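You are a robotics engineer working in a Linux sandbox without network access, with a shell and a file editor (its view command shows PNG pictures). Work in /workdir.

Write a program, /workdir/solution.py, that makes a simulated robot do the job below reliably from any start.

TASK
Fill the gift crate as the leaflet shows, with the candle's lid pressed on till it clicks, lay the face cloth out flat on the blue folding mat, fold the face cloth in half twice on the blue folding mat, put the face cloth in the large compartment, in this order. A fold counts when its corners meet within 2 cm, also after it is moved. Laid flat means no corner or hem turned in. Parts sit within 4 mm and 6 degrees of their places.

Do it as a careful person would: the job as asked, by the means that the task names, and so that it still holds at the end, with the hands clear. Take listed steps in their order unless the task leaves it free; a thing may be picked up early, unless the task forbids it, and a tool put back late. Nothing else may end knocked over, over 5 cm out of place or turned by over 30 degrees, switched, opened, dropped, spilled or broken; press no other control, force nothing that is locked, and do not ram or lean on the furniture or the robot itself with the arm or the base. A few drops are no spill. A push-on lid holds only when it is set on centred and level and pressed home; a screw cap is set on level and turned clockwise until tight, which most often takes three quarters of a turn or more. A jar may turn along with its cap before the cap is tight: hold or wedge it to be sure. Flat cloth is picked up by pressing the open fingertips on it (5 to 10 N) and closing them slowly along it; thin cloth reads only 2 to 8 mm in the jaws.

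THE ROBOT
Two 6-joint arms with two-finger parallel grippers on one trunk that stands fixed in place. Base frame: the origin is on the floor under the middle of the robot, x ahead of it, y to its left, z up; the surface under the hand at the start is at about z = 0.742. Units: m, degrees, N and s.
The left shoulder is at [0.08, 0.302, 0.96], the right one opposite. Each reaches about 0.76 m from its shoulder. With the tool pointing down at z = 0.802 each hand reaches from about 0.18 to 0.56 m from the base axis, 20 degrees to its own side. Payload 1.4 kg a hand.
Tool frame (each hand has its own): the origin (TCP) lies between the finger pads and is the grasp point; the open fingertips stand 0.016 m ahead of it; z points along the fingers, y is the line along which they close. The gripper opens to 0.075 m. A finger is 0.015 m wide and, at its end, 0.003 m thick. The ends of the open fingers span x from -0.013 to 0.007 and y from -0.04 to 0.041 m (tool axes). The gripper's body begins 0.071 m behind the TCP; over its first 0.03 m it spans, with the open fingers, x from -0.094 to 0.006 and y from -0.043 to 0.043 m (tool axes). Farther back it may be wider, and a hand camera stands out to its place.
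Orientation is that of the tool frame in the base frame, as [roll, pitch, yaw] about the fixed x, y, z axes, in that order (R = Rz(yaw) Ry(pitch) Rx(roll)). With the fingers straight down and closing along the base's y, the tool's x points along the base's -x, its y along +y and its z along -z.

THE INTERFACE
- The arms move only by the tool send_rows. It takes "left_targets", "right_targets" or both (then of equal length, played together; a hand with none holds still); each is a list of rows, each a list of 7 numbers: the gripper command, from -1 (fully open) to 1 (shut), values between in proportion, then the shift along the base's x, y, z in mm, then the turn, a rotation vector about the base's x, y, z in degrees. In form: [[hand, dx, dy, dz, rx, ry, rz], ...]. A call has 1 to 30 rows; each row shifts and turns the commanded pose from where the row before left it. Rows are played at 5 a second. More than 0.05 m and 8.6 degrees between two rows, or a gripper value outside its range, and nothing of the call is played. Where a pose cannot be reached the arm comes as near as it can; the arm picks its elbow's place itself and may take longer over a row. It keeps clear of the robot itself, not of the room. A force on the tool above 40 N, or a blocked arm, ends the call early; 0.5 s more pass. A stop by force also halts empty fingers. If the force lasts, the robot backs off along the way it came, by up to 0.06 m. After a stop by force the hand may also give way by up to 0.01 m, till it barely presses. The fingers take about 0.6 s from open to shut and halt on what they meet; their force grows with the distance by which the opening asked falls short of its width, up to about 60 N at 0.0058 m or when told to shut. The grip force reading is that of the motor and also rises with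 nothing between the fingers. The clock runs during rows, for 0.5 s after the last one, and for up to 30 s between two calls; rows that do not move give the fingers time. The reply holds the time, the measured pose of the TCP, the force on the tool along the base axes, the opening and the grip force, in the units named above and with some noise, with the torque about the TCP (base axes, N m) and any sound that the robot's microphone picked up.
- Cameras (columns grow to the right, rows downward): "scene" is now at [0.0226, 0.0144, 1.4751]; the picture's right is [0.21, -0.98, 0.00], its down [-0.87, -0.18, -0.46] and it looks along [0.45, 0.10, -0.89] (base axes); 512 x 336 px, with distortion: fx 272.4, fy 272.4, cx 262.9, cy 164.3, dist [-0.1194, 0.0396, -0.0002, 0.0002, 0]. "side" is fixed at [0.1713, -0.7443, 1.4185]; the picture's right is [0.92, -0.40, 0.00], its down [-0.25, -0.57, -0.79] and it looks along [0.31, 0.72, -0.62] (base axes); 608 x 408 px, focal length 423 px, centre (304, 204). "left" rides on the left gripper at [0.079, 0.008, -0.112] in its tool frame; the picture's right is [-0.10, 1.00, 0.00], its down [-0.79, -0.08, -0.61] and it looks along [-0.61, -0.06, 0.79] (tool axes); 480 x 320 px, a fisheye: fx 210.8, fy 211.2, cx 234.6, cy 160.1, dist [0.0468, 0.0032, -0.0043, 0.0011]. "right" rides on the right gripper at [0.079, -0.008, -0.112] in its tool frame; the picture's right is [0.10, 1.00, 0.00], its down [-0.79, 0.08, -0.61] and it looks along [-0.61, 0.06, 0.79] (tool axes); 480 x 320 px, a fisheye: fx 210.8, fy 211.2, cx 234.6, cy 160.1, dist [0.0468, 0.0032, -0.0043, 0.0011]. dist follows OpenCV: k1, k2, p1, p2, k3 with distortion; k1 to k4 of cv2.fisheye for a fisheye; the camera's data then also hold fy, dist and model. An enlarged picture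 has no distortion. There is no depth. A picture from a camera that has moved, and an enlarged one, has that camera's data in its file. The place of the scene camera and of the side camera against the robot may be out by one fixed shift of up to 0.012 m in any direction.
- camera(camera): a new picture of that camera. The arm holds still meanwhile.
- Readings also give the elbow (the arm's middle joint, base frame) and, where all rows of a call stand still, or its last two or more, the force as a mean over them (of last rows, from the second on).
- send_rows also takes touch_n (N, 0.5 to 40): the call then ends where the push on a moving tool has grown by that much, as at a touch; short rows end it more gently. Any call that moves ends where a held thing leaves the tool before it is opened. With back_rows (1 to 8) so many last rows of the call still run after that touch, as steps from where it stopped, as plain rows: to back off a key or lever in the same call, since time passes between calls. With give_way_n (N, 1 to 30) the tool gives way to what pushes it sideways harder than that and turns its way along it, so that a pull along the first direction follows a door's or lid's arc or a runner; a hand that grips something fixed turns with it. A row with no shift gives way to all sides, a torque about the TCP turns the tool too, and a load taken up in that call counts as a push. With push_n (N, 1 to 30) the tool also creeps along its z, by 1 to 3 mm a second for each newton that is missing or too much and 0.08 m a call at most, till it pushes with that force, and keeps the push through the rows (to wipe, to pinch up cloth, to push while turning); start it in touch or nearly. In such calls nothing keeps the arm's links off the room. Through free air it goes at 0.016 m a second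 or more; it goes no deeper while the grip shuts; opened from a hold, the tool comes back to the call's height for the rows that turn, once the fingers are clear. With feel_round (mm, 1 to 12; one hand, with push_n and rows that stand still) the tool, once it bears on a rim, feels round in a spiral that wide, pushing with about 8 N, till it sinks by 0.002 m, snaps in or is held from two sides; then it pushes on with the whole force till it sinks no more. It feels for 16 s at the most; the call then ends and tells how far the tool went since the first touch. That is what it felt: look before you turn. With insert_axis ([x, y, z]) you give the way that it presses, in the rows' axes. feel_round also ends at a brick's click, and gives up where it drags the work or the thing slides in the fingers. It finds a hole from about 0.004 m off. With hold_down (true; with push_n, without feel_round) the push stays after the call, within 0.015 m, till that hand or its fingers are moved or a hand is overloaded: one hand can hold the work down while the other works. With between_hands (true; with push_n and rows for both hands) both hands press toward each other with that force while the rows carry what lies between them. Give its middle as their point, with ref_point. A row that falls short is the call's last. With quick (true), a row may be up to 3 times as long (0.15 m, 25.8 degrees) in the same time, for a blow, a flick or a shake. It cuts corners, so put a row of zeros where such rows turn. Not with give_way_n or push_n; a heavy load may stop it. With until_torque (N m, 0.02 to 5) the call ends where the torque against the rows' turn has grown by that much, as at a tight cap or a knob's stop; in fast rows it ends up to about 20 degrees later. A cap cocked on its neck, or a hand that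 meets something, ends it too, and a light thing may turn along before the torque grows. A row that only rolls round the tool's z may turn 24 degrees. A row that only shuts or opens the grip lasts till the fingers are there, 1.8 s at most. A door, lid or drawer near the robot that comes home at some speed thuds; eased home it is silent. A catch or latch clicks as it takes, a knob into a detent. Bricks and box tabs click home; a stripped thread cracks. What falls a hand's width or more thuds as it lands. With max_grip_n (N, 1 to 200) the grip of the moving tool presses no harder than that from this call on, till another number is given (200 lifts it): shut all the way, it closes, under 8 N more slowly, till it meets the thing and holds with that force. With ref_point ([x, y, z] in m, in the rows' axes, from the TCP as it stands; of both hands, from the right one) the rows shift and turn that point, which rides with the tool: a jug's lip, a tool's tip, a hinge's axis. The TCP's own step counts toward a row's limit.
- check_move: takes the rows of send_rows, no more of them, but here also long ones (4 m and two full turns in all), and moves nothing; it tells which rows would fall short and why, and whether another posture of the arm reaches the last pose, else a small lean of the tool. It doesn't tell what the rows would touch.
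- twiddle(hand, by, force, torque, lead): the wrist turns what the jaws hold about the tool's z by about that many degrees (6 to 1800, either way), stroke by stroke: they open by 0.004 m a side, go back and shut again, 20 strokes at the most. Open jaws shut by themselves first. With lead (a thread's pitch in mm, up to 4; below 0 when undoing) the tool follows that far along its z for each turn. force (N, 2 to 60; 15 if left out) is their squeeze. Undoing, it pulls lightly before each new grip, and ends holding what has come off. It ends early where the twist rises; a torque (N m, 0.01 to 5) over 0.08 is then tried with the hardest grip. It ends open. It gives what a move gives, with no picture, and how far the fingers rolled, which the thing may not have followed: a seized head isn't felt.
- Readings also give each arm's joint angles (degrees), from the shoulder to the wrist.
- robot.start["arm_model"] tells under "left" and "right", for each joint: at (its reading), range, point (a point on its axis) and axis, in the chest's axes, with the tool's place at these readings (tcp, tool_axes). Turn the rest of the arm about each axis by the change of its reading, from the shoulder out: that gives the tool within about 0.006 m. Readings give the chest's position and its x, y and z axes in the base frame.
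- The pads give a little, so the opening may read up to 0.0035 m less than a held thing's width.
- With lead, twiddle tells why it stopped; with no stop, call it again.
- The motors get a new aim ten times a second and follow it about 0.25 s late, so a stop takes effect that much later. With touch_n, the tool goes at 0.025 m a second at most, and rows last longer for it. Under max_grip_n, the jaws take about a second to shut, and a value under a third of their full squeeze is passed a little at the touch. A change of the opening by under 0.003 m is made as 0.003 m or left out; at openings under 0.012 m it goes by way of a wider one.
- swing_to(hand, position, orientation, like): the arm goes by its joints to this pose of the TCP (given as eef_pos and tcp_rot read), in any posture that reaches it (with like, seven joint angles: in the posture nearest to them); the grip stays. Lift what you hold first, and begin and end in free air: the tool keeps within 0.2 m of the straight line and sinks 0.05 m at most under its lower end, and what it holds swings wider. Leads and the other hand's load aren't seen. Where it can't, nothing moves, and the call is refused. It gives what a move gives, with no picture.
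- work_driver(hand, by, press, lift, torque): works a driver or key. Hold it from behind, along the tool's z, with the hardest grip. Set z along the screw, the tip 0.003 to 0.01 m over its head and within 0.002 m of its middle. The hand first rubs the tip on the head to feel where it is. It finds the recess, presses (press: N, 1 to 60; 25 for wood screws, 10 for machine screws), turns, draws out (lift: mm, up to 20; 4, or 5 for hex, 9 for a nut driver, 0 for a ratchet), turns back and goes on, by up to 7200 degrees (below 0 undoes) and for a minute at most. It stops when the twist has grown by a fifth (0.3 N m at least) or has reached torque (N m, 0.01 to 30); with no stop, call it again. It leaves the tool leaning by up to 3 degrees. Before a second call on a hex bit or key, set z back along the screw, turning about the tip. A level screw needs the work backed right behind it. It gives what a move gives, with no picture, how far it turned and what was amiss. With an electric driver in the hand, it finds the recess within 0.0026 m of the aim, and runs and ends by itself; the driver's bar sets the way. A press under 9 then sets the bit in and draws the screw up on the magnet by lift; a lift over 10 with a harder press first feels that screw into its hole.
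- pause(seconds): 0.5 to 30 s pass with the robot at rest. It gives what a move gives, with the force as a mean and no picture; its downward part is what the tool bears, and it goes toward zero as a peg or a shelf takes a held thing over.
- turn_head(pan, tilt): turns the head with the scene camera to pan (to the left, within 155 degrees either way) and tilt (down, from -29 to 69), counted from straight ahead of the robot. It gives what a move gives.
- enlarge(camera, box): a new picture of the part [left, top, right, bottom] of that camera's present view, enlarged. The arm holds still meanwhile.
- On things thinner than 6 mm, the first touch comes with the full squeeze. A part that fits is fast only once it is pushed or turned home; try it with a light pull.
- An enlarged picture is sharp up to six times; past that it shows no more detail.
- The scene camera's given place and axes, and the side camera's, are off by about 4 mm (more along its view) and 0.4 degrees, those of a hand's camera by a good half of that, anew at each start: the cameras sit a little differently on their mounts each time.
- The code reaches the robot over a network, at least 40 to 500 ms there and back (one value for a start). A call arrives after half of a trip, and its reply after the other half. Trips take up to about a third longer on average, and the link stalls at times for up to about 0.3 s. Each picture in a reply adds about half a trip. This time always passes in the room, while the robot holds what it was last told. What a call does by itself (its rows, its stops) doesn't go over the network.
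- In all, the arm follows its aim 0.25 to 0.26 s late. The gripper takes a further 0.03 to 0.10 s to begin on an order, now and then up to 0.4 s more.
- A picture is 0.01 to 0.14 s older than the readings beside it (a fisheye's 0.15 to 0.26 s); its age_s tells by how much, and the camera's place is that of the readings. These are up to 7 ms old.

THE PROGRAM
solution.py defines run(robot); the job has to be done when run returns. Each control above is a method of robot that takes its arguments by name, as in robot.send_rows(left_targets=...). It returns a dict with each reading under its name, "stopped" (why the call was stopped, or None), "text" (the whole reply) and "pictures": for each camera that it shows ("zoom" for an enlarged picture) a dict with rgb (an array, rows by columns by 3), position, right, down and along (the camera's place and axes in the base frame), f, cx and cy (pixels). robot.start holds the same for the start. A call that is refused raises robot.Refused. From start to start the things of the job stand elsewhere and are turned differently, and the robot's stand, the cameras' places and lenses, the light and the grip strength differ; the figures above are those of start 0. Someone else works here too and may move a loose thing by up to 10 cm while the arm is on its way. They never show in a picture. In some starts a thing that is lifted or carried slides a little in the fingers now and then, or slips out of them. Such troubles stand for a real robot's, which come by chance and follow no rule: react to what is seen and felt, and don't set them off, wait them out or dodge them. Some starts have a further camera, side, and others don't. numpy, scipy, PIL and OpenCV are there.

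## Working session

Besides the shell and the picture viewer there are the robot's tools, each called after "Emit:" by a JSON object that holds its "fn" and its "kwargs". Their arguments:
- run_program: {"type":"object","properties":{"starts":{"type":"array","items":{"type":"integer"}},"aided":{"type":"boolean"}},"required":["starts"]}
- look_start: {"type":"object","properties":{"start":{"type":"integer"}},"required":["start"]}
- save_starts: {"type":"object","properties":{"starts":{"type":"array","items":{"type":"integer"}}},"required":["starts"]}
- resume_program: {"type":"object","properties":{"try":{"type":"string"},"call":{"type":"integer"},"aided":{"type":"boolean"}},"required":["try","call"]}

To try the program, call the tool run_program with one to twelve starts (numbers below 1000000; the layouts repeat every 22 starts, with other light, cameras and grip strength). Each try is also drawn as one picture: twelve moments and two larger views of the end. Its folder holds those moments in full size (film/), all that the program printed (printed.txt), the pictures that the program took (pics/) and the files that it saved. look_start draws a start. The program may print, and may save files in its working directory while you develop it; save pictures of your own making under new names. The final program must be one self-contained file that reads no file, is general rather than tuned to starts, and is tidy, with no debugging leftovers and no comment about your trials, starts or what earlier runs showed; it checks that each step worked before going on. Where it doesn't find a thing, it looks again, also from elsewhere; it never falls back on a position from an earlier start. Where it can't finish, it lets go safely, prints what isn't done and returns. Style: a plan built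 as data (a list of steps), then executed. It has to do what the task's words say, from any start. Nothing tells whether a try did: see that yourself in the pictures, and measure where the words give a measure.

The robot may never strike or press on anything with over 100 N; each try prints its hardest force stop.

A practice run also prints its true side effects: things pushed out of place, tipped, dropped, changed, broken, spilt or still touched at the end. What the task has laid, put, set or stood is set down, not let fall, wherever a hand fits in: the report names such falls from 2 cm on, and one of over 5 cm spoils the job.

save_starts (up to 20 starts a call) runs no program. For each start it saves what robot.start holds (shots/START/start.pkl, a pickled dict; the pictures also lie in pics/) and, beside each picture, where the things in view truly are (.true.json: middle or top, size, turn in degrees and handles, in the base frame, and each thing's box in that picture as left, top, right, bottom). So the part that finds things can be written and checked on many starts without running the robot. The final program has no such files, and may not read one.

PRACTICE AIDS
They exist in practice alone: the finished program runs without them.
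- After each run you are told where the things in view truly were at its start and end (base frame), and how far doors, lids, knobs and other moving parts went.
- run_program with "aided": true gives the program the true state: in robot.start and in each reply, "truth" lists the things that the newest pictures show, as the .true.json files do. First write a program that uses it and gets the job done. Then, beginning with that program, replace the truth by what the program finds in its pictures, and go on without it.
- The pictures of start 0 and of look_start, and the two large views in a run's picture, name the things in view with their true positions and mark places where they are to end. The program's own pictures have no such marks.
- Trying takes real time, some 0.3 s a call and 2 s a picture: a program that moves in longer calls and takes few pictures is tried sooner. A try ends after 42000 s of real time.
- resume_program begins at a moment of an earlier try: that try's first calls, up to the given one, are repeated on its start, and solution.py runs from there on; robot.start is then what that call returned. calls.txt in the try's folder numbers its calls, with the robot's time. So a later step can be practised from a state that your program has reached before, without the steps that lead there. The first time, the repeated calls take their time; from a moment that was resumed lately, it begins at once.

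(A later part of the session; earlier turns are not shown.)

```bash
cd /workdir; sed -n '/^\[240 /,$p' runs/045_start578/log.txt | cut -c1-200 | head -90; cat dev/show.py | head -40; ls runs/045_start578/pics | tail -60 | head -40
```

```text
[240 428s]    travel l [ 0.366 -0.004  0.779] m 44.0 lag [ 0.11  0.31  0.3  -0.98  0.41  0.21] o 0.0379
[241 428s]    track lid q 0.81 moved [ 0.6 -0.6  0.2] 0.7° err [-3.5  1.7  3.8] lean 0.5/1
[241 428s]    track lid q 0.83 moved [ 0.6 -0.7  0.1] 0.7° err [-3.4  1.6  3.8] lean 0.6/1
[242 431s]    guide l z 0.7580 off [ 1.  -1.3  3.1] [-0.4 -0.5  0. ] F [-6.  6. 11.] o 0.0379
[242 431s]  LET_GO
[243 433s]    grip {'left': (0.0539, 0.054, 0.0)}
[244 434s]    guide l z 0.7798 off [ 2.3 -3.3  3. ] [-0.5 -0.7 -0.1] F [ 1.  0. -2.] o 0.054
[244 434s]  PICK lid right hd 40 tilt 30 -> hd 49 tilt 30 tip [1.7 0.  4. ] w 0.039200000000000006 final True
[245 440s]    travel r [ 0.367 -0.008  0.793] m 56.0 lag [ 0.06  0.41 -0.04 -0.81  0.2   0.6 ] o 0.0545
[246 440s]    track lid q 0.72 moved [ 2.1 -0.8  0.7] 0.5° err [-2.9  1.8  3.6] lean 0.6/0
[247 442s]    guide r z 0.7633 off [-0.8 -2.1 -1.1] [-0.2  0.2 -0.2] F [-1. -1.  1.] o 0.0545
[247 442s]  SEIZE
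[248 444s]    grip {'right': (0.0, 0.0377, 38.9)}
[248 444s]  SEAT
[249 448s]    travel r [ 0.573 -0.312  0.844] m 38.6 lag [-0.05  0.32  0.05 -0.79 -0.56 -0.45] o 0.0377
[250 448s]    track lid q 0.84 moved [1.6 3.3 1.1] 1.1° err [-1.5 -3.6 -1.3] lean 12.2/12
[250 448s]    track lid q 0.84 moved [1.7 3.4 1. ] 1.2° err [-1.4 -3.5 -1.3] lean 12.2/12
[250 448s]    track candle q 0.86 moved [ 0.5 -2.8  0.6] 0.3° err [ 0.3 -2.4 -1.2] lean 0.3/1
[250 448s]    rel [-3.4  5.8 29.2] lean 12.0 
[251 451s]    guide r z 0.8308 off [0.2 0.6 0.6] [ 0.3 -0.1 -0. ] F [-0.  0.  2.] o 0.0377
[252 451s]    track lid q 0.81 moved [-0.  0. -0.] 0.3° err [-0.9 -2.6 -1.3] lean 12.1/12
[252 451s]    track lid q 0.82 moved [-0.  0. -0.] 0.3° err [-0.8 -2.6 -1.3] lean 12.1/12
[252 451s]    track candle q 0.72 moved [-1.6  0.3 -1.1] 0.2° err [-1.3 -2.1 -2.3] lean 0.5/1
[252 451s]    rel [-2.2  1.4 17.3] lean 11.7 
[253 453s]    guide r z 0.8297 off [-0.3  0.3 -0.4] [ 0.2  0.  -0. ] F [ 4. -0. -1.] o 0.0377
[254 453s]    track lid q 0.77 moved [ 0.  0. -0.] 0.2° err [-1.5 -3.3 -2.2] lean 12.2/12
[254 453s]    track lid q 0.78 moved [0. 0. 0.] 0.2° err [-1.5 -3.3 -2.2] lean 12.2/12
[254 453s]    track candle q 0.80 moved [0.5 0.2 0.2] 0.2° err [-0.7 -1.9 -2.1] lean 0.7/1
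[254 453s]    rel [-4.3  0.5 16.2] lean 11.6 
[255 457s]    guide r z 0.8163 off [-0.4 -0.2  1. ] [-0.2  0.2  0. ] F [-5.  0. -1.] o 0.0377
[256 457s]    track lid q 0.87 moved [ 0.4  0.4 -0.5] 1.0° err [-0.8 -2.2 -1.3] lean 1.1/1
[256 457s]    track lid q 0.83 moved [-0.7 -0.8 -0.2] 2.7° err [-1.9 -3.4 -1. ] lean 2.6/1
[257 458s]    guide r z 0.8134 off [1.2 0.2 3. ] [0.  0.2 0.1] F [-5. -1.  1.] o 0.0377
[258 458s]    track lid q 0.84 moved [-0.1 -0.   0.2] 0.6° err [-0.8 -2.3 -1.5] lean 0.7/1
[258 458s]    track lid q 0.84 moved [-0.1 -0.   0.2] 0.6° err [-0.8 -2.3 -1.5] lean 0.7/1
[258 458s]  LET_GO
[259 460s]    grip {'right': (0.0537, 0.0535, 0.1)}
[260 461s]    guide r z 0.8353 off [ 1.5 -0.5  0.5] [-0.1 -0.4  0.1] F [ 0.  0. -1.] o 0.0535
[260 461s]  PRESS
[261 467s]    travel r [ 0.578 -0.316  0.855] m 23.1 lag [-0.06 -0.72  1.07 -0.35  0.33  0.73] o 0.0
[262 467s]    track lid q 0.73 moved [1.3 0.5 0.8] 0.1° err [ 0.5 -1.8 -0.7] lean 0.8/1
[263 469s]    guide r z 0.8257 off [ 1.3 -0.3 -0.2] [-0.1 -0.1 -0.2] F [ 0. -0.  1.] o 0.0
[264 472s]   ! send_rows None ['heard: snap']
[268 479s]    track crate q 0.88 moved [-1.1  2.6 -0. ] 0.3° err [-0.  0. -0.] yaw 0.4 lean 0.0/0
[269 479s]    track insert q 0.52 moved [ 0.1  0.4 -0. ] 2.1° err [ 6.  -1.5 -0. ] yaw -0.5 lean 0.0/0
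[270 479s]    track lid q 0.18 moved [-0.5  3.1 -0.3] 0.2° err [-12.    2.8   5.8] lean 0.5/55
[270 479s]    track lid q 0.19 moved [-0.1  3.2 -0.5] 0.7° err [-6.6  3.4  7.8] lean 1.6/55
[270 479s] PRINT lid: the lid is not seen in its place
[270 479s]  FREE_HANDS
[272 482s]    grip {'right': (0.012, 0.012, 0.1)}
[272 482s]  FIND crate
[273 482s]    track crate q 0.88 moved [ 0.4 -0.3 -0.9] 0.0° err [ 0.3 -0.2 -0.9] yaw 0.4 lean 0.0/0
[273 482s]  FIND lid
[274 482s]    track lid q 0.25 moved [-13.4   3.3  -0.7] 0.0° err [-19.9   3.5   7.6] lean 0.8/55
[275 482s]    track lid q 0.15 moved [0.3 3.  0. ] 0.0° err [-10.8   2.4   5.1] lean 0.7/55
[283 490s]    travel l [0.36 0.05 0.95] m 30.8 lag [ 0.14 -0.52  1.08 -0.75  1.02  1.68] o 0.054
[290 498s]    travel r [ 0.36 -0.05  0.95] m 25.3 lag [ 0.18  0.41 -0.67 -0.1   1.02  1.75] o 0.012
[297 506s]    travel l [0.5  0.3  0.93] m 16.9 lag [-0.19  0.35 -0.15  0.86  0.79  0.43] o 0.054
[297 506s]    travel r [ 0.5  -0.3   0.93] m 10.7 lag [-0.13  0.46 -0.63  0.83 -0.69 -0.85] o 0.012
[301 512s]    travel l [0.5  0.3  0.93] m 17.0 lag [ 0.13  0.52 -0.54  1.28  0.83  1.78] o 0.054
[301 512s]    travel r [ 0.5  -0.3   0.93] m 10.5 lag [-0.05  0.06  0.18  0.44  0.85  1.67] o 0.012
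[304 515s] PRINT lid: the lid is not to be seen
[304 515s]  FREE_HANDS
[305 516s]  FIND crate
[306 516s]    track crate q 0.89 moved [-0.   0.1 -0.2] 0.0° err [ 0.3 -0.2 -1.1] yaw 0.4 lean 0.0/0
[306 516s]  FIND lid
[307 516s]    track lid q 0.23 moved [-13.8   3.5  -0.5] 0.0° err [-20.4   3.7   7.8] lean 0.8/55
[308 516s]    track lid q 0.15 moved [0.4 2.8 0.1] 0.0° err [-10.7   2.3   5. ] lean 0.7/55
[314 516s]    spot lid q 0.78 err [205.6 181.2 -37.7] lean 90.0/55
[315 516s]    track lid q 0.53 moved [ 3.6 -2.5  1. ] 7.4° err [206.2 179.3 -33.7] lean 85.0/55
[315 516s]    track lid q 0.64 moved [ -4.  -11.3   0.6] 4.8° err [159.9 176.8   2.9] lean 85.7/55
[315 516s]    track lid q 0.37 moved [ -6.  -17.    0.1] 17.0° err [173.6 168.5 -12.6] lean 91.4/55
[315 516s]    track lid q 0.62 moved [ -1.7 -11.1   2.8] 5.6° err [177.9 174.5  -9.9] lean 86.1/55
[315 516s]    track lid q 0.66 moved [  2.  -11.2   4.6] 14.9° err [181.6 174.3  -8.1] lean 86.4/55
[315 516s]    track lid q 0.63 moved [ -1.6 -11.1   2.6] 5.6° err [178.  174.4 -10.1] lean 86.1/55
[315 516s]    track lid q 0.65 moved [-1.3  0.2  1.3] 0.2° err [187.6 173.2 -13.8] lean 86.5/55
[315 516s]    track lid q 0.47 moved [-1.2 -1.8 -1.6] 3.0° err [185.6 170.  -24.6] lean 85.5/55
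[315 516s]    track lid q 0.61 moved [-1.2  0.2  0.9] 0.3° err [186.2 172.9 -18.1] lean 86.2/55
[315 516s]    track lid q 0.39 moved [ 0.2 -2.4 -1.1] 3.3° err [187.6 170.3 -20.1] lean 84.3/55
[315 516s]    track lid q 0.67 moved [  0.8 -10.1   1.2] 0.6° err [188.4 172.3 -14.8] lean 84.7/55
[315 516s]    track lid q 0.58 moved [0.8 5.7 0.5] 7.6° err [187.5 171.7 -24.8] lean 85.9/55
[315 516s]    track lid q 0.68 moved [ 0.1 -0.  -0. ] 0.0° err [188.6 172.3 -15. ] lean 84.7/55
[315 516s]    track lid q 0.60 moved [ 1.  -0.   0.5] 0.1° err [190.  172.9 -14.6] lean 86.5/55
[315 516s]    track lid q 0.61 moved [-0.2  0.   0.1] 0.0° err [187.1 172.8 -19. ] lean 86.2/55
[315 516s]    track lid q 0.61 moved [-0.   0.6  0.1] 2.4° err [186.7 172.4 -23.9] lean 86.0/55
[315 516s]    track lid q 0.67 moved [ 0. -0. -0.] 0.0° err [188.7 172.3 -15. ] lean 84.7/55
[315 516s] PRINT lid: there is no way to take the lid as it lies
[315 516s]  FREE_HANDS
[316 523s]  FIND crate
[317 523s]    track crate q 0.85 moved [ 0.  -0.1 -0.2] 0.0° err [ 0.3 -0.2 -1.3] yaw 0.4 lean 0.0/0
# show.py rundir out cols scale calls(e.g. 5-20,33)
import sys; sys.path.insert(0,'/workdir/dev')
from rig import *
def sheet(ims,out,cols,w=512,h=340):
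    M=np.zeros((h*((len(ims)+cols-1)//cols),w*cols,3),np.uint8)
    for k,(n,im) in enumerate(ims):
        s=min(w/im.shape[1],h/im.shape[0]); im=cv2.resize(im,(int(im.shape[1]*s),int(im.shape[0]*s)),interpolation=cv2.INTER_AREA if s<1 else cv2.INTER_CUBIC)
        cv2.putText(im,str(n),(3,14),0,.5,(255,255,255),3);cv2.putText(im,str(n),(3,14),0,.5,(255,0,0),1)
        M[k//cols*h:k//cols*h+im.shape[0],k%cols*w:k%cols*w+im.shape[1]]=im
    cv2.imwrite(out,M[...,::-1])
if __name__=='__main__':
    cols=int(sys.argv[1]); sc=float(sys.argv[2]); ims=[]
    for a in sys.argv[3:]:
        d,sel=(a+':1-9999').split(':')[:2]; C=calls('/workdir/runs/'+d.replace('_','_start'))
        for part in sel.split(','):
            x=[int(v) for v in part.split('-')]
            for j,c in enumerate(C):
                i=c[2].get('n',j)
                if x[0]<=i<=x[-1]:
                    for k,p in unpack(c[2])['pictures'].items(): ims.append((f'{d} #{i}',p['rgb']))
    sheet(ims,'/workdir/view/a.png',cols,int(512*sc),int(340*sc)); print(len(ims))
959_zoom.json
959_zoom.png
960_zoom.json
960_zoom.png
961_zoom.json
961_zoom.png
962_zoom.json
962_zoom.png
963_zoom.json
963_zoom.png
964_zoom.json
964_zoom.png
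965_scene.json
965_scene.png
968_scene.json
968_scene.png
969_zoom.json
969_zoom.png
970_zoom.json
970_zoom.png
972_scene.json
972_scene.png
975_scene.json
975_scene.png
976_zoom.json
976_zoom.png
977_zoom.json
977_zoom.png
979_scene.json
979_scene.png
981_left.json
981_left.png
982_right.json
982_right.png
985_left.json
985_left.png
986_right.json
986_right.png
989_zoom.json
989_zoom.png
```

```bash
cd /workdir; sed -n '/PACK candle/,$p' runs/045_start585/log.txt | cut -c1-200 | grep -v "track insert q 0.00" | grep -n -E "PRESS|HOME|PACK|push|lid|candle q|snap|click" | head -90
```

```text
1:[196 376s] PACK candle
4:[198 382s]    track candle q 0.91 moved [-1.3  1.7 -0.3] 0.3° err [-1.   1.8 -0.8] lean 0.3/0
10:[202 391s]    track candle q 0.79 moved [-0.2 -0.1  0.1] 1.1° err [-0.8 -1.7  2. ] lean 0.8/0
11:[202 391s]    track candle q 0.79 moved [-0.2 -0.1  0.1] 1.1° err [-0.8 -1.7  2. ] lean 0.8/0
18:[207 403s]    track candle q 0.83 moved [ 0.6  3.5 -0.6] 0.2° err [-0.9  1.4  0.4] lean 0.2/0
24:[212 414s]    track candle q 0.85 moved [ 0.7  0.9 -0.9] 0.9° err [ 0.4 -0.9 -0. ] lean 16.9/18
25:[212 414s]    track candle q 0.85 moved [ 0.7  0.9 -0.9] 0.9° err [ 0.4 -0.9 -0. ] lean 16.9/18
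29:[214 417s]    track candle q 0.87 moved [-0.1 -0.   0.1] 0.0° err [ 0.9 -0.8  0.3] lean 18.4/19
30:[214 417s]    track candle q 0.87 moved [-0.1 -0.   0.1] 0.0° err [ 0.9 -0.8  0.3] lean 18.4/19
34:[216 419s]    track candle q 0.87 moved [-0.  0.  0.] 0.0° err [ 1.2 -0.7 -0. ] lean 18.3/19
35:[216 419s]    track candle q 0.87 moved [-0.  0.  0.] 0.0° err [ 1.2 -0.7 -0. ] lean 18.3/19
39:[218 425s]    track candle q 0.82 moved [-1.4  0.3  0.2] 3.7° err [-1.2 -0.  -1.4] lean 4.8/5
40:[218 425s]    track candle q 0.84 moved [-1.6  0.3  0.2] 3.8° err [-1.4 -0.  -1.4] lean 4.9/5
43:[220 428s]    track candle q 0.69 moved [-0.2 -0.   0. ] 0.2° err [-2.4 -0.1 -2.4] lean 0.9/1
44:[220 428s]    track candle q 0.68 moved [-0.6 -0.   0.1] 0.3° err [-2.9 -0.1 -2.4] lean 0.9/1
51:[226 434s]    track candle q 0.89 moved [ 3.3 -1.6  3. ] 2.0° err [ 1.8 -1.3 -2. ] lean 2.0/1
52:[226 434s]    track candle q 0.91 moved [ 2.9 -0.1  1.9] 1.4° err [ 0.5 -0.2 -0.5] lean 2.2/1
53:[226 434s]  PRESS
55:[228 442s]    track candle q 0.85 moved [-1.3 -2.1  0.2] 0.3° err [-0.8 -2.4 -0.3] lean 2.0/1
59:[236 455s]    track candle q 0.86 moved [-2.7 -2.3  1. ] 3.1° err [ 2.2 -1.4 -2. ] lean 3.1/3
60:[236 455s]    track candle q 0.24 moved [-7.3 -2.6  0.3] 0.3° err [ 7.9 -6.   2. ] lean 2.2/3
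61:[236 455s] HOME candle [-0. -0.  1.] {'centre': [0.584, -0.451, 0.783], 'yaw': -158.0, 'tilt': 3, 'foot_top_z': [0.76, 0.807]}
63:[236 455s] PACK bath salts
214:[289 557s] HOME bath salts [ 0.  -0.   0.8] {'centre': [0.591, -0.407, 0.789], 'yaw': 28.0, 'tilt': 0, 'foot_top_z': [0.758, 0.82]}
216:[289 557s] PACK lid
217:[289 557s]  SLIDE lid right [14.1  2.  13. ] [ 0.78  0.26 -0.57] [ -0. -60.   0.] to [ 0.718 -0.141  0.74 ] 0
219:[291 565s]    track lid q 0.81 moved [-5.1 -0.1 -1.5] 0.4° err [-5.3  0.6 -1.2] lean 0.4/0
223:[294 574s]  FIND lid
224:[296 580s]    track lid q 0.18 moved [-3.  13.  -0.2] 0.0° err [ -3.2 -42.3   0.1] lean 0.0/0
225:[297 580s]    track lid q 0.82 moved [ 5.1 -4.1  2. ] 0.0° err [-0.2  0.5  0.8] lean 0.4/0
226:[303 580s]    spot lid q 0.95 err [-0.   0.1  0.3] lean 0.0/0
227:[303 580s]    spot lid q 0.95 err [-12.5   1.6  13.4] lean 90.0/0
228:[304 580s]    track lid q 0.83 moved [-0.5  0.2  0.8] 1.5° err [-3.3  0.7  4.1] lean 1.5/0
229:[304 580s]    track lid q 0.65 moved [-1.8 -0.7  2.2] 4.8° err [-38.6   3.8  42.5] lean 4.8/0
230:[304 580s]    track lid q 0.53 moved [-5.4 -0.4  4.6] 9.7° err [-28.4   2.5  29.9] lean 9.9/0
231:[304 580s]    track lid q 0.77 moved [ 11.1  -1.2 -11.7] 17.3° err [-12.    1.7  13.5] lean 0.7/0
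232:[304 580s]    track lid q 0.49 moved [ 2.4 -0.2 -4. ] 14.7° err [-20.6   2.7  21.3] lean 8.1/0
233:[304 580s]    track lid q 0.77 moved [ 11.5  -1.3 -12.2] 18.4° err [-11.5   1.6  13. ] lean 0.5/0
234:[304 580s]    track lid q 0.84 moved [-1.4  0.2  1.6] 0.4° err [-1.7  0.5  2.4] lean 1.8/0
235:[304 580s]    track lid q 0.84 moved [-1.6  0.2  1.7] 2.3° err [-1.6  0.5  2.2] lean 1.9/0
236:[304 580s]    track lid q 0.84 moved [-1.6  0.2  1.7] 2.5° err [-1.6  0.5  2.3] lean 1.8/0
237:[304 580s]    track lid q 0.83 moved [-1.2  1.3  1.2] 6.4° err [-2.4  0.6  3.2] lean 1.6/0
238:[304 580s]    track lid q 0.82 moved [0.9 1.1 0.6] 9.4° err [-3.4  0.7  4.2] lean 1.4/0
239:[304 580s]    track lid q 0.83 moved [ 0.7 -0.   0.9] 6.8° err [-3.1  0.6  3.9] lean 1.6/0
240:[304 580s]    track lid q 0.84 moved [-0.3  0.   0.3] 0.3° err [-0.7  0.4  1.3] lean 2.1/0
241:[304 580s]    track lid q 0.84 moved [-0.3  0.   0.3] 0.2° err [-0.7  0.4  1.3] lean 2.1/0
242:[304 580s]    track lid q 0.84 moved [-0.3  0.   0.3] 0.2° err [-0.7  0.4  1.3] lean 2.1/0
243:[304 580s]    track lid q 0.84 moved [-0.3  0.   0.3] 0.5° err [-0.6  0.4  1.2] lean 2.1/0
244:[304 580s]    track lid q 0.84 moved [-0.2  0.   0.2] 0.0° err [-0.9  0.4  1.5] lean 2.1/0
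245:[305 580s]    track lid q 0.78 moved [ 6.1 -0.6 -6.3] 4.4° err [-9.1  1.4 10.1] lean 85.7/0
246:[305 580s]    track lid q 0.59 moved [ 0.8  1.5 -0.2] 3.6° err [-48.5   7.5  53.2] lean 91.5/0
247:[305 580s]    track lid q 0.63 moved [-0.3  1.2  0.8] 17.8° err [-35.8   5.6  39.2] lean 90.2/0
248:[305 580s]    track lid q 0.62 moved [-0.4  1.2  0.8] 0.9° err [-35.9   5.6  39.2] lean 90.2/0
249:[305 580s]    track lid q 0.61 moved [ 1.1  1.  -0.5] 17.8° err [-34.4   5.4  37.8] lean 89.5/0
250:[305 580s]    track lid q 0.63 moved [-0.2  1.1  0.6] 1.0° err [-35.7   5.5  39. ] lean 90.2/0
251:[305 580s]    track lid q 0.77 moved [ 3.  -0.4 -3.3] 0.2° err [-9.7  1.4 10.7] lean 85.8/0
252:[305 580s]    track lid q 0.77 moved [ 2.7 -1.3 -3.1] 4.5° err [-9.5  1.4 10.5] lean 85.8/0
253:[305 580s]    track lid q 0.78 moved [ 2.7 -1.3 -3. ] 4.4° err [-9.5  1.4 10.5] lean 85.8/0
254:[305 580s]    track lid q 0.78 moved [ 2.7 -1.3 -3. ] 4.4° err [-9.6  1.4 10.6] lean 85.8/0
255:[305 580s]    track lid q 0.77 moved [ 2.6 -1.3 -3.2] 4.6° err [-9.5  1.4 10.4] lean 85.8/0
256:[305 580s]    track lid q 0.77 moved [ 2.5 -1.8 -3.1] 6.1° err [-9.6  1.4 10.6] lean 85.8/0
257:[305 580s]    track lid q 0.75 moved [ 0.6 -0.1 -0.6] 0.5° err [-12.1   1.7  13.3] lean 86.3/0
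258:[305 580s]    track lid q 0.76 moved [ 0.6 -0.1 -0.6] 0.5° err [-12.1   1.7  13.3] lean 86.3/0
259:[305 580s]    track lid q 0.76 moved [ 0.6 -0.1 -0.6] 0.6° err [-12.1   1.7  13.3] lean 86.3/0
260:[305 580s]    track lid q 0.76 moved [ 0.6 -0.1 -0.7] 0.6° err [-12.1   1.7  13.3] lean 86.3/0
261:[305 580s]    track lid q 0.76 moved [ 0.4 -0.  -0.4] 0.0° err [-11.8   1.7  12.9] lean 86.3/0
262:[305 580s]  SLIDE lid right [14.1  2.  12.8] [ 0.8   0.26 -0.54] [ -0. -60.   0.] to [ 0.718 -0.146  0.741] 0
264:[307 593s]    track lid q 0.82 moved [-4.1  1.  -3.4] 0.6° err [-5.   1.4 -1.9] lean 1.8/0
268:[310 602s]  FIND lid
269:[312 607s]    track lid q 0.07 moved [-3.2 -1.3 -0.1] 0.0° err [ -4.  -59.    1.4] lean 2.1/0
270:[313 607s]    track lid q 0.81 moved [ 6.3 -3.4  1.4] 0.0° err [ 1.3  0.1 -0.6] lean 1.8/0
271:[319 607s]    spot lid q 0.95 err [ 0.3 -0.2  0.3] lean 0.0/0
272:[319 607s]    spot lid q 0.95 err [-12.2   1.4  13.4] lean 90.0/0
273:[320 607s]    track lid q 0.80 moved [-0.8  0.3  1. ] 1.4° err [-3.3  0.4  4.3] lean 1.4/0
274:[320 607s]    track lid q 0.60 moved [ 1.4 -0.9 -1.2] 4.6° err [-35.2   3.5  39.1] lean 4.6/0
275:[320 607s]    track lid q 0.64 moved [ 3.2  0.2 -3.1] 16.1° err [-19.6   2.9  22.2] lean 2.8/0
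276:[320 607s]    track lid q 0.73 moved [ 8.3 -0.7 -8.8] 16.8° err [-14.5   2.   16.5] lean 1.5/0
277:[320 607s]    track lid q 0.47 moved [-1.2 -0.   0.2] 6.2° err [-24.    2.6  25.5] lean 23.6/0
278:[320 607s]    track lid q 0.64 moved [ 3.5  0.2 -3.4] 19.9° err [-19.3   2.8  21.9] lean 2.5/0
279:[320 607s]    track lid q 0.81 moved [-1.5  0.2  1.6] 0.4° err [-1.5  0.2  2.5] lean 1.8/0
280:[320 607s]    track lid q 0.81 moved [-1.6  0.1  1.7] 3.1° err [-1.6  0.2  2.5] lean 1.7/0
281:[320 607s]    track lid q 0.81 moved [-1.6 -0.2  1.5] 4.0° err [-1.8  0.3  2.8] lean 1.7/0
282:[320 607s]    track lid q 0.81 moved [-1.6 -0.2  1.6] 4.2° err [-1.9  0.3  2.8] lean 1.7/0
283:[320 607s]    track lid q 0.81 moved [-1.3  1.1  1.4] 6.1° err [-2.3  0.3  3.2] lean 1.5/0
284:[320 607s]    track lid q 0.42 moved [2.  2.4 3. ] 11.7° err [-5.6  3.  10.6] lean 30.8/0
285:[320 607s]    track lid q 0.81 moved [-0.3  0.   0.3] 0.3° err [-0.5  0.1  1.3] lean 2.0/0
286:[320 607s]    track lid q 0.81 moved [-0.3  0.   0.3] 0.3° err [-0.4  0.1  1.3] lean 2.0/0
287:[320 607s]    track lid q 0.81 moved [-0.3  0.   0.3] 0.4° err [-0.4  0.1  1.3] lean 2.0/0
288:[320 607s]    track lid q 0.81 moved [-0.3  0.   0.3] 0.4° err [-0.4  0.1  1.3] lean 2.0/0
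289:[320 607s]    track lid q 0.81 moved [-0.2  0.   0.2] 0.0° err [-0.6  0.1  1.5] lean 2.0/0
```

```bash
cd /workdir; python3 dev/show.py 3 1.0 045_578:206,262,268-270,273-275; sed -n '/PACK lid/,$p' runs/045_start585/log.txt | cut -c1-200 | grep -v "track lid" | sed -n '1,140p' | grep -n -A12 "SEAT" | tail -40
```

```text
8
```

View /workdir/view/a.png

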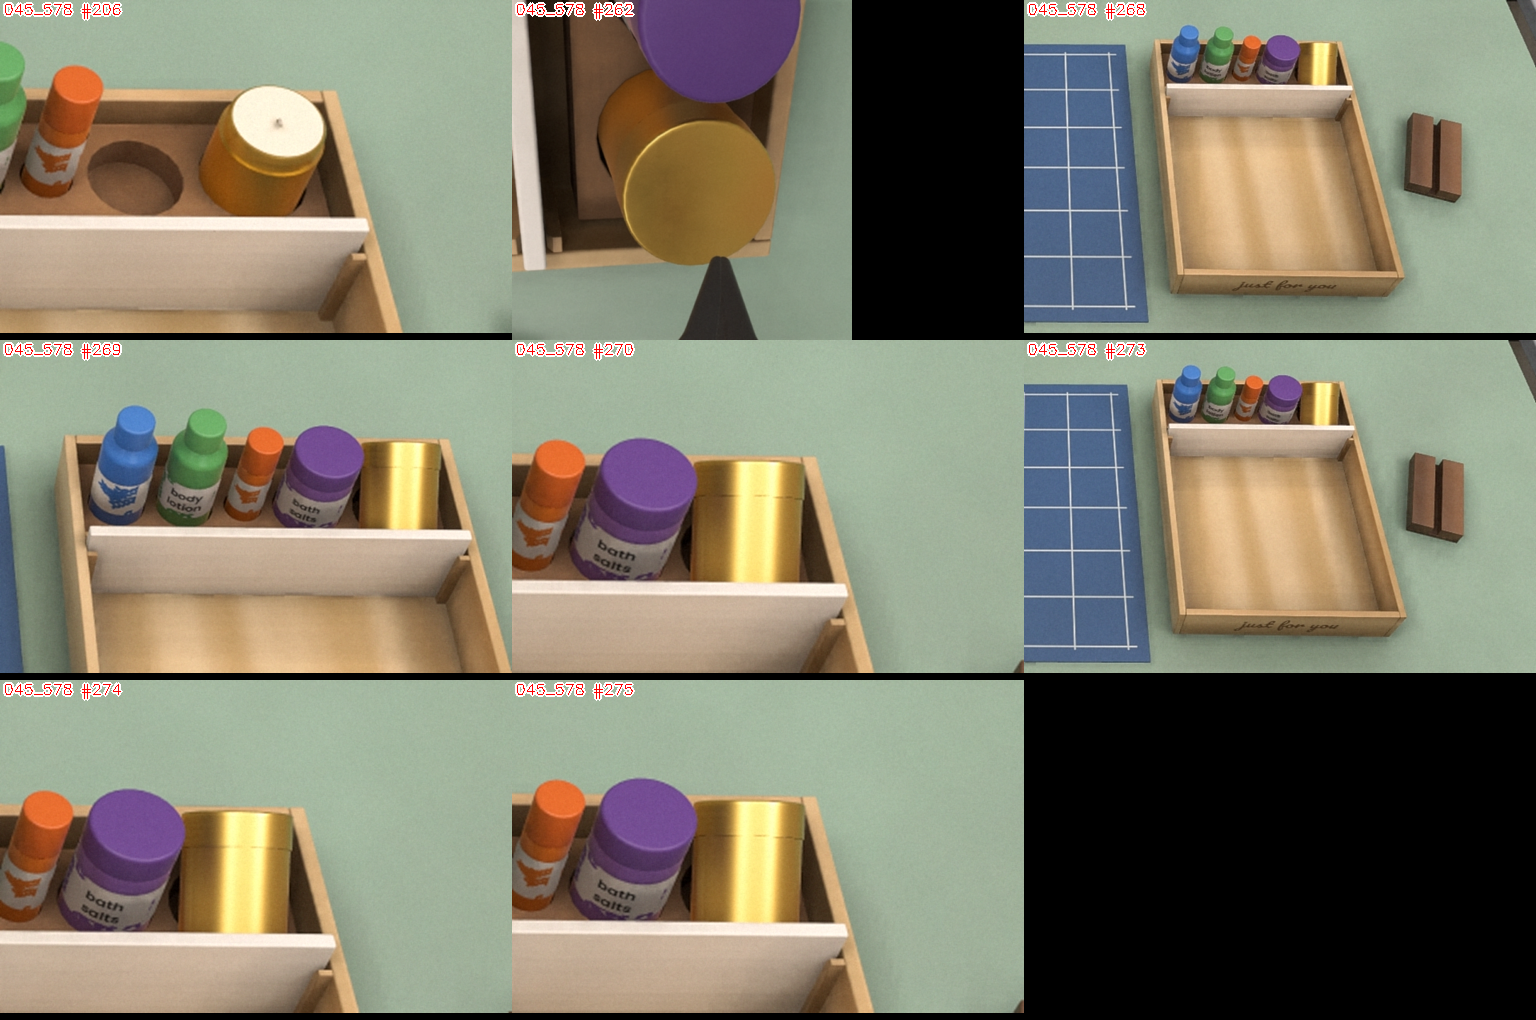

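```bash
cd /workdir; cat dev/rig.py | head -60; cat src/d_rig.py
```

```text
"""dev helpers: load src as one module, record calls, replay them"""
import os
for k in('OMP_NUM_THREADS','OPENBLAS_NUM_THREADS'): os.environ[k]='1'
import glob,sys,types,pickle,time,traceback,numpy as np,cv2
np.set_printoptions(precision=4,suppress=True,linewidth=200)
def load(src='/workdir/src'):
    m=types.ModuleType('sol'); sys.modules['sol']=m
    for f in sorted(glob.glob(src+'/*.py')): exec(compile(open(f).read(),f,'exec'),m.__dict__)
    return m
def pack(r):
    r=dict(r); r['pictures']={k:{**p,'rgb':cv2.imencode('.png',p['rgb'],[cv2.IMWRITE_PNG_COMPRESSION,1])[1]} for k,p in r['pictures'].items()}; return r
def unpack(r):
    r=dict(r); r['pictures']={k:{**p,'rgb':cv2.imdecode(p['rgb'],1)} for k,p in r['pictures'].items()}; return r
class Rec:
    def __init__(s,robot):
        s.r=robot; s.start=robot.start; s.Refused=robot.Refused; s.n=0; s.clock=s.start.get('clock',0); s.truth={}
        s.f=open('calls.pkl','wb'); s.t=open('log.txt','w'); s.t0=time.time(); s._save('start',{},s.start)
    def _save(s,name,k,r):
        for t in r.get('truth',[]): s.truth[t['name']]=t
        pickle.dump((name,k,{**pack(r),'n':s.n}),s.f); s.f.flush()
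    def log(s,*a): print(f'[{s.n} {s.clock:.0f}s]',*a,file=s.t,flush=True)
    def __getattr__(s,name):
        if name.startswith('__'): raise AttributeError(name)
        def f(**k):
            r=getattr(s.r,name)(**k); s.n+=1; s.clock=r.get('clock',s.clock); s._save(name,k,r)
            extra=[l for l in r['text'].split('\n') if not l.startswith(('left_','right_','clock','chest','head','left joints','right joints','taken','stops so far','stopped in')) and 'times; it' not in l]
            if r['stopped'] or extra: s.log('  !',name,r['stopped'],extra)
            return r
        return f
def calls(d):
    f=open(d+'/calls.pkl','rb'); o=[]
    while True:
        try: o.append(pickle.load(f))
        except Exception: return o
def guarded(fn):
    def run(robot):
        rec=Rec(robot)
        try: fn(rec)
        except Exception: rec.log(traceback.format_exc()); print('EXC',traceback.format_exc()[-200:])
        rec.log('END wall %.0f cpu %.0f'%(time.time()-rec.t0,time.process_time()))
    return run

class Replay:
    """stands in for Rec, answering from a recording"""
    def __init__(s,d):
        s.C=calls(d); s.n=0; s.truth={}; s.start=s._get(); s.Refused=RuntimeError; s.clock=0
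    def _get(s):
        r=unpack(s.C[s.n][2])
        for t in r.get('truth',[]): s.truth[t['name']]=t
        return r
    def log(s,*a): pass
    def __getattr__(s,name):
        if name.startswith('__'): raise AttributeError(name)
        def f(**k):
            s.n+=1; assert s.C[s.n][0]==name,(s.n,name,s.C[s.n][0]); return s._get()
        return f
def checkpoint(rec,g,extra,name=None):
    r=g.robot; g.robot=None
    pickle.dump((g,extra,rec.truth,rec.n),open(name or 'state_%d.pkl'%rec.n,'wb')); g.robot=r; rec.log('CHECKPOINT',rec.n)
def restore(rec):


# ---------------------------------------------------------------- the robot

FULL_OPENING = 0.075

# how far friction keeps each motor behind its command, and how far the play in its gears keeps the link behind that
FRICTION_LAG = np.radians([0.07, 0.3, 0.22, 0.62, 0.45, 0.55])
GEAR_PLAY = np.radians([0.14, 0.11, 0.06, 0.05, 0.10, 0.09])


def read_pose(reply, hand):
    roll, pitch, yaw = reply[hand + "_tcp_rot"]
    return Pose(reply[hand + "_eef_pos"], about(UP, yaw) @ about(EY, pitch) @ about(EX, roll))


class Arm:
    """One arm: its readings, its standing command, its load, and the map from readings to true poses.

    The map has zero errors of the joints, sag of the pitch joints under the hand's weight,
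    a shift of the arm's base, and the seat of the hand camera.
    """

    PRIOR = np.r_[np.radians([0.7, 0.7, 0.7, 4, 1.5, 4]), 0.01, 0.01, 0.04,
                  [0.015] * 3, [0.004] * 3, np.radians([0.3] * 3)]
    USUAL = np.r_[np.zeros(8), 0.055, np.zeros(9)]

    def __init__(self, hand, start):
        self.hand = hand
        self.chain = Chain(start["arm_model"][hand], np.array(start["chest position"]))
        self.update(start)
        self.sense = np.zeros(6, int)
        self.friction = FRICTION_LAG.copy()
        self.restart(self.reading, adrift=False)
        self.width = FULL_OPENING
        self.load = self.held = None
        self.lens = View(start["pictures"][hand])
        self.nominal_mount = self.reading.inv() @ self.lens.reported
        self.errors = self.USUAL.copy()
        self.sightings = []

    def update(self, reply):
        self.reading = read_pose(reply, self.hand)
        self.opening = reply[self.hand + "_opening"]
        self.force = np.array(reply.get(self.hand + "_mean force", reply[self.hand + "_wrist_force"]))

    def restart(self, command, adrift):
        """Takes the robot's standing command to be this pose; adrift, that is only roughly so."""
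        self.command, self.adrift = command, adrift
        self.wanted = self.chain.inverse(command)[0] - self.sense * GEAR_PLAY

    def _bend(self, q, errors):
        pose, points, axes = self.chain.frames(q)
        levers = np.cross(axes[1:4], pose((-0.04, 0, -0.13)) - points[1:4]) @ -UP
        return errors[:6] + np.r_[0, errors[6:9] * (levers - (0.35, 0.25, 0.07)), 0, 0]

    def _true(self, q, errors):
        return self.chain.forward(q + self._bend(q, errors)).shifted(errors[9:12])

    def pose_at(self, q):
        """The true pose of the tool at these joint angles."""
        return self._true(q, self.errors)

    def joints_for(self, pose):
        """Joint angles that bring the tool truly to the pose, or near it, and the margin left in degrees."""
        q, margin = self.chain.inverse(pose.shifted(-self.errors[9:12]), self.errors[:6])
        return self.chain.clip(q + self.errors[:6] - self._bend(q, self.errors)), margin

    def margin(self, poses):
        return self.chain.inverse(poses.shifted(-self.errors[9:12]), self.errors[:6])[1]

    def swing(self, a, b):
        """The most that a joint turns between two true poses, in degrees."""
        return np.degrees(np.abs(self.joints_for(a)[0] - self.joints_for(b)[0]).max())

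    @property
    def joints(self):
        return self.chain.inverse(self.reading)[0] - self.sense * GEAR_PLAY

    @property
    def lag(self):
        return self.chain.inverse(self.command)[0] - self.chain.inverse(self.reading)[0]

    @property
    def pose(self):
        return self.pose_at(self.joints)

    @property
    def aim(self):
        return self.pose_at(self.wanted)

    @property
    def camera(self):
        return self.pose @ self.nominal_mount.nudged(self.errors[12:])

    def learn(self, camera):
        """Refits the map with the camera's true pose at the present readings."""
        self.sightings.append((self.joints, camera))
        noise = np.repeat([0.0004, np.radians(0.09)], 3)

        def misfit(errors):
            back = self.nominal_mount.nudged(errors[12:]).inv()
            return np.concatenate([self._true(q, errors).twist_to(seen @ back) / noise for q, seen in self.sightings])

        self.errors = solve(misfit, self.PRIOR, self.errors, spread=6.0, rounds=3, usual=self.USUAL)

    def commands_for(self, poses):
        """Commands that take the tool through the true poses: each joint's leads it by its friction and play."""
        commands, reached = [], self.joints
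        for pose in poses:
            self.wanted = self.joints_for(pose)[0]
            step = self.wanted - reached
            moving = (step * self.sense > 0) | (np.abs(step) > 0.2 * (FRICTION_LAG + GEAR_PLAY))
            self.sense = np.where(moving, np.sign(step), self.sense).astype(int)
            reached = np.where(moving, self.wanted, reached)
            commands.append(self.chain.forward(self.chain.clip(self.wanted + self.sense * (self.friction + GEAR_PLAY))))
        return commands


class Rig:
    """Moves the arms to true poses and takes pictures with known camera poses."""

    def __init__(self, robot):
        self.robot = robot
        self.arms = {hand: Arm(hand, robot.start) for hand in HANDS}
        self.head = View(robot.start["pictures"]["scene"])
        self.head_seat = Pose()
        self.reply = robot.start
        self.snapped = False
        self.gains = dict.fromkeys(("scene",) + HANDS, 1.0)

    def call(self, control, **arguments):
        try:
            reply = getattr(self.robot, control)(**arguments)
        except self.robot.Refused as refusal:
            raise Failed(f"the robot refused {control}: {refusal}") from None
        if "left_eef_pos" in reply:
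            self.reply = reply
            self.snapped |= "snap" in reply["text"] or "click" in reply["text"]
            for arm in self.arms.values():
                arm.update(reply)
        return reply

    def turn_head(self, pan, tilt):
        self.call("turn_head", pan=float(pan), tilt=float(tilt))
        self.head = self.look("scene")
        return self.head

    def balance(self, camera, view, table_points):
        gains = view.white_balance(table_points)
        view.tint(gains)
        self.gains[camera] = self.gains[camera] * gains

    def place_camera(self, camera, view):
        view.pose = view.reported @ self.head_seat if camera == "scene" else self.arms[camera].camera
        return view

    def look(self, camera, at=None, margin=0.0):
        """A picture of the camera's whole view, or an enlarged one of the points `at` with a margin."""
        arm = self.arms.get(camera)
        if at is None:
            picture = self.call("camera", camera=camera)["pictures"][camera]
        else:
            lens, at = self.place_camera(camera, arm.lens if arm else self.head), np.atleast_2d(at)
            pixels, pad = lens.project(at), (margin * lens.focal[0] / norm(at - lens.pose.p))[:, None]
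            low = np.clip((pixels - pad).min(0), 0, lens.size - 30)
            high = np.clip((pixels + pad).max(0), low + 30, lens.size)
            picture = self.call("enlarge", camera=camera, box=[int(x) for x in (*low, *high)])["pictures"]["zoom"]
        view = View(picture, self.gains[camera])
        if arm:
            arm.reading = view.reported @ arm.nominal_mount.inv()
        return self.place_camera(camera, view)

    def play(self, commands, rest=0, widths=None, **options):
        """Sends each hand through a list of motor poses, its jaws going evenly to `widths`, then rests some rows.

        Returns why it stopped early, if it did.
        """
        rows = {}
        for hand, poses in commands.items():
            arm = self.arms[hand]
            ramp = np.linspace(arm.width, (widths or {}).get(hand, arm.width), len(poses) + 1)[1:]
            arm.width = (widths or {}).get(hand, arm.width)
            grips = np.clip(1 - 2 * np.r_[ramp, [arm.width] * rest] / FULL_OPENING, -1, 1)
            steps = [np.r_[(b.p - a.p) * 1000, np.degrees(rotvec(b.R @ a.R.T))]
                     for a, b in zip([arm.command] + poses, poses)] + [np.zeros(6)] * rest
            rows[hand + "_targets"] = np.c_[grips, steps]
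        pieces = 1 + np.max([(norm(r[:, 1:4]) / 49, norm(r[:, 4:]) / 8.5) for r in rows.values()], (0, 1)).astype(int)
        rows = {key: np.repeat(np.c_[r[:, 0], r[:, 1:] / pieces[:, None]], pieces, 0).tolist() for key, r in rows.items()}
        for first in range(0, pieces.sum(), 30):
            reply = self.call("send_rows", **{key: r[first:first + 30] for key, r in rows.items()}, **options)
            stopped = reply["stopped"] or ("out of reach" if "out of reach" in reply["text"] else None)
            if stopped or "push_n" in options:
                for hand in commands:
                    self.arms[hand].restart(self.arms[hand].reading, adrift=True)
                return stopped
        for hand, poses in commands.items():
            if poses:
                self.arms[hand].command = poses[-1]
        return None

    def move(self, paths, speed=0.23, ease=0, rows=1, **options):
        """Moves the hands together through their lists of true poses; returns why it stopped early, if it did.

        The end is drawn out over `ease` more rows, since joints that stop at speed swing past their aim and stick.
        """
        paths = {hand: [self.arms[hand].aim] + (path if isinstance(path, list) else [path])
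                 for hand, path in paths.items()}
        poses = {hand: path[:1] for hand, path in paths.items()}
        for leg in range(1, max(len(path) for path in paths.values())):
            ends = {hand: (path[min(leg - 1, len(path) - 1)], path[min(leg, len(path) - 1)])
                    for hand, path in paths.items()}
            count = int(np.ceil(max(max(norm(b.p - a.p) / (0.2 * speed), a.angle_to(b) / min(8, 50 * speed),
                                        self.arms[hand].swing(a, b) / (80 * speed), rows) for hand, (a, b) in ends.items())))
            for hand, (a, b) in ends.items():
                poses[hand] += [a.toward(b, i / count) for i in range(1, count + 1)]
        for way in poses.values() if ease else ():
            end = way[-1]
            for i in range(max(1, len(way) - 3), len(way)):
                way[i] = way[i - 1].toward(way[i], 0.7)
            way += [end.toward(way[-1], (i / ease) ** 2.5) for i in reversed(range(ease))]
        return self.play({hand: self.arms[hand].commands_for(way[1:]) for hand, way in poses.items()}, **options)

    def come_to_rest(self, arm):
        """In free air, waits for the joints to catch up. Where they stop tells of their friction and of the command's drift."""
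        if (np.abs(arm.lag) > FRICTION_LAG + 0.025).any():
            self.call("pause", seconds=0.7)
        surplus = np.clip(arm.lag - arm.sense * arm.friction, -0.02, 0.02)
        arm.friction += 0.12 * arm.sense * np.clip(surplus, -0.003, 0.003)
        q = arm.chain.inverse(arm.command)[0]
        arm.command = arm.chain.forward(q - 0.3 * surplus) @ arm.chain.forward(q).inv() @ arm.command

    def guide(self, arm, path, speed=0.1, **options):
        """Moves one hand, which must not be stopped on its way."""
        stopped = self.move({arm.hand: path}, speed, **options)
        if stopped:
            raise Failed(f"the {arm.hand} hand was stopped: {stopped}")

    def take_bearings(self, arm):
        """In free air, fixes a standing command that a stop or a push has left unknown."""
        if arm.adrift:
            hand, before = arm.hand, self.reply
            self.call("swing_to", hand=hand, position=before[hand + "_eef_pos"], orientation=before[hand + "_tcp_rot"],
                      like=before[hand + "_joint angles"])
            arm.restart(read_pose(before, hand), adrift=False)

    def grip(self, widths, rows=1, **options):
        return self.play({hand: [] for hand in widths}, rows, widths, **options)
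```

```bash
cd /workdir; sed -n '/PACK lid/,$p' runs/045_start585/log.txt | cut -c1-200 | grep -v "track lid q 0.[0-9]* moved.*err \[ *-\?[0-9][0-9]\." | grep -n -E "SEAT|PRESS|snap|PRINT|SLIDE|PICK" | head -20; grep -n "PRESS" runs/045_start585/log.txt
```

```text
2:[289 557s]  SLIDE lid right [14.1  2.  13. ] [ 0.78  0.26 -0.57] [ -0. -60.   0.] to [ 0.718 -0.141  0.74 ] 0
32:[305 580s]  SLIDE lid right [14.1  2.  12.8] [ 0.8   0.26 -0.54] [ -0. -60.   0.] to [ 0.718 -0.146  0.741] 0
61:[321 607s]  SLIDE lid right [14.2  2.  12.8] [ 0.83  0.26 -0.5 ] [ -0. -60.   0.] to [ 0.718 -0.148  0.741] 0
91:[337 635s]  SLIDE lid right [14.2  1.9 12.8] [ 0.78  0.25 -0.57] [ -0. -60.   0.] to [ 0.719 -0.15   0.741] 0
121:[353 662s]  SLIDE lid right [14.2  1.8 12.8] [ 0.79  0.23 -0.57] [ -0. -60.   0.] to [ 0.722 -0.163  0.741] 0
143:[369 690s]  SLIDE lid right [14.2  1.7 12.8] [ 0.79  0.22 -0.57] [ -0. -60.   0.] to [ 0.722 -0.174  0.741] 0
172:[385 717s]  SLIDE lid right [14.2  1.7 12.8] [ 0.79  0.22 -0.57] [ -0. -60.   0.] to [ 0.724 -0.176  0.739] 0
200:[401 745s]  SLIDE lid right [14.2  1.7 12.7] [ 0.79  0.21 -0.57] [ -0. -60.   0.] to [ 0.726 -0.181  0.741] 0
223:[417 773s]  SLIDE lid right [14.3  1.6 12.8] [ 0.79  0.2  -0.57] [ -0. -60.   0.] to [ 0.727 -0.189  0.739] 0
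265:[434 801s]  SLIDE lid right [14.3  1.5 12.8] [ 0.8   0.19 -0.57] [ -9.3 -28.5   0. ] to [ 0.724 -0.162  0.74 ] 0
300:[451 829s]  SLIDE lid right [14.3  1.5 12.7] [ 0.84  0.2  -0.5 ] [ -9.3 -28.5   0. ] to [ 0.722 -0.165  0.741] 0
335:[468 857s]  SLIDE lid right [14.3  1.5 12.8] [ 0.8   0.19 -0.57] [ -9.3 -28.5   0. ] to [ 0.723 -0.167  0.739] 0
370:[486 887s]  SLIDE lid right [14.3  1.5 12.8] [ 0.8   0.18 -0.57] [ -9.3 -28.5   0. ] to [ 0.723 -0.171  0.739] 0
404:[503 915s]  SLIDE lid right [14.3  1.5 12.8] [ 0.8   0.19 -0.57] [-13.9 -42.8   0. ] to [ 0.72  -0.181  0.739] 0
428:[520 944s]  SLIDE lid right [14.3  1.4 12.8] [ 0.8   0.18 -0.57] [-13.9 -42.8   0. ] to [ 0.721 -0.192  0.739] 0
478:[538 973s]  SLIDE lid right [14.3  1.3 12.8] [ 0.83  0.17 -0.54] [-13.9 -42.8   0. ] to [ 0.721 -0.203  0.741] 0
517:[556 1002s]  SLIDE lid right [14.3  1.3 12.8] [ 0.83  0.17 -0.54] [-13.9 -42.8   0. ] to [ 0.722 -0.203  0.739] 0
566:[574 1031s]  SLIDE lid right [14.3  1.3 12.8] [ 0.83  0.17 -0.54] [-13.9 -42.8   0. ] to [ 0.722 -0.204  0.74 ] 0
610:[592 1060s]  SLIDE lid right [14.3  1.3 12.8] [ 0.83  0.17 -0.54] [-12.1  -8.8   0. ] to [ 0.722 -0.169  0.741] 0
618:[599 1089s]  SLIDE lid right [14.3  1.3 12.8] [ 0.83  0.17 -0.54] [-13.9 -42.8   0. ] to [ 0.72  -0.203  0.742] 0
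397:[226 434s]  PRESS
3512:[1079 1919s]  PRESS
```

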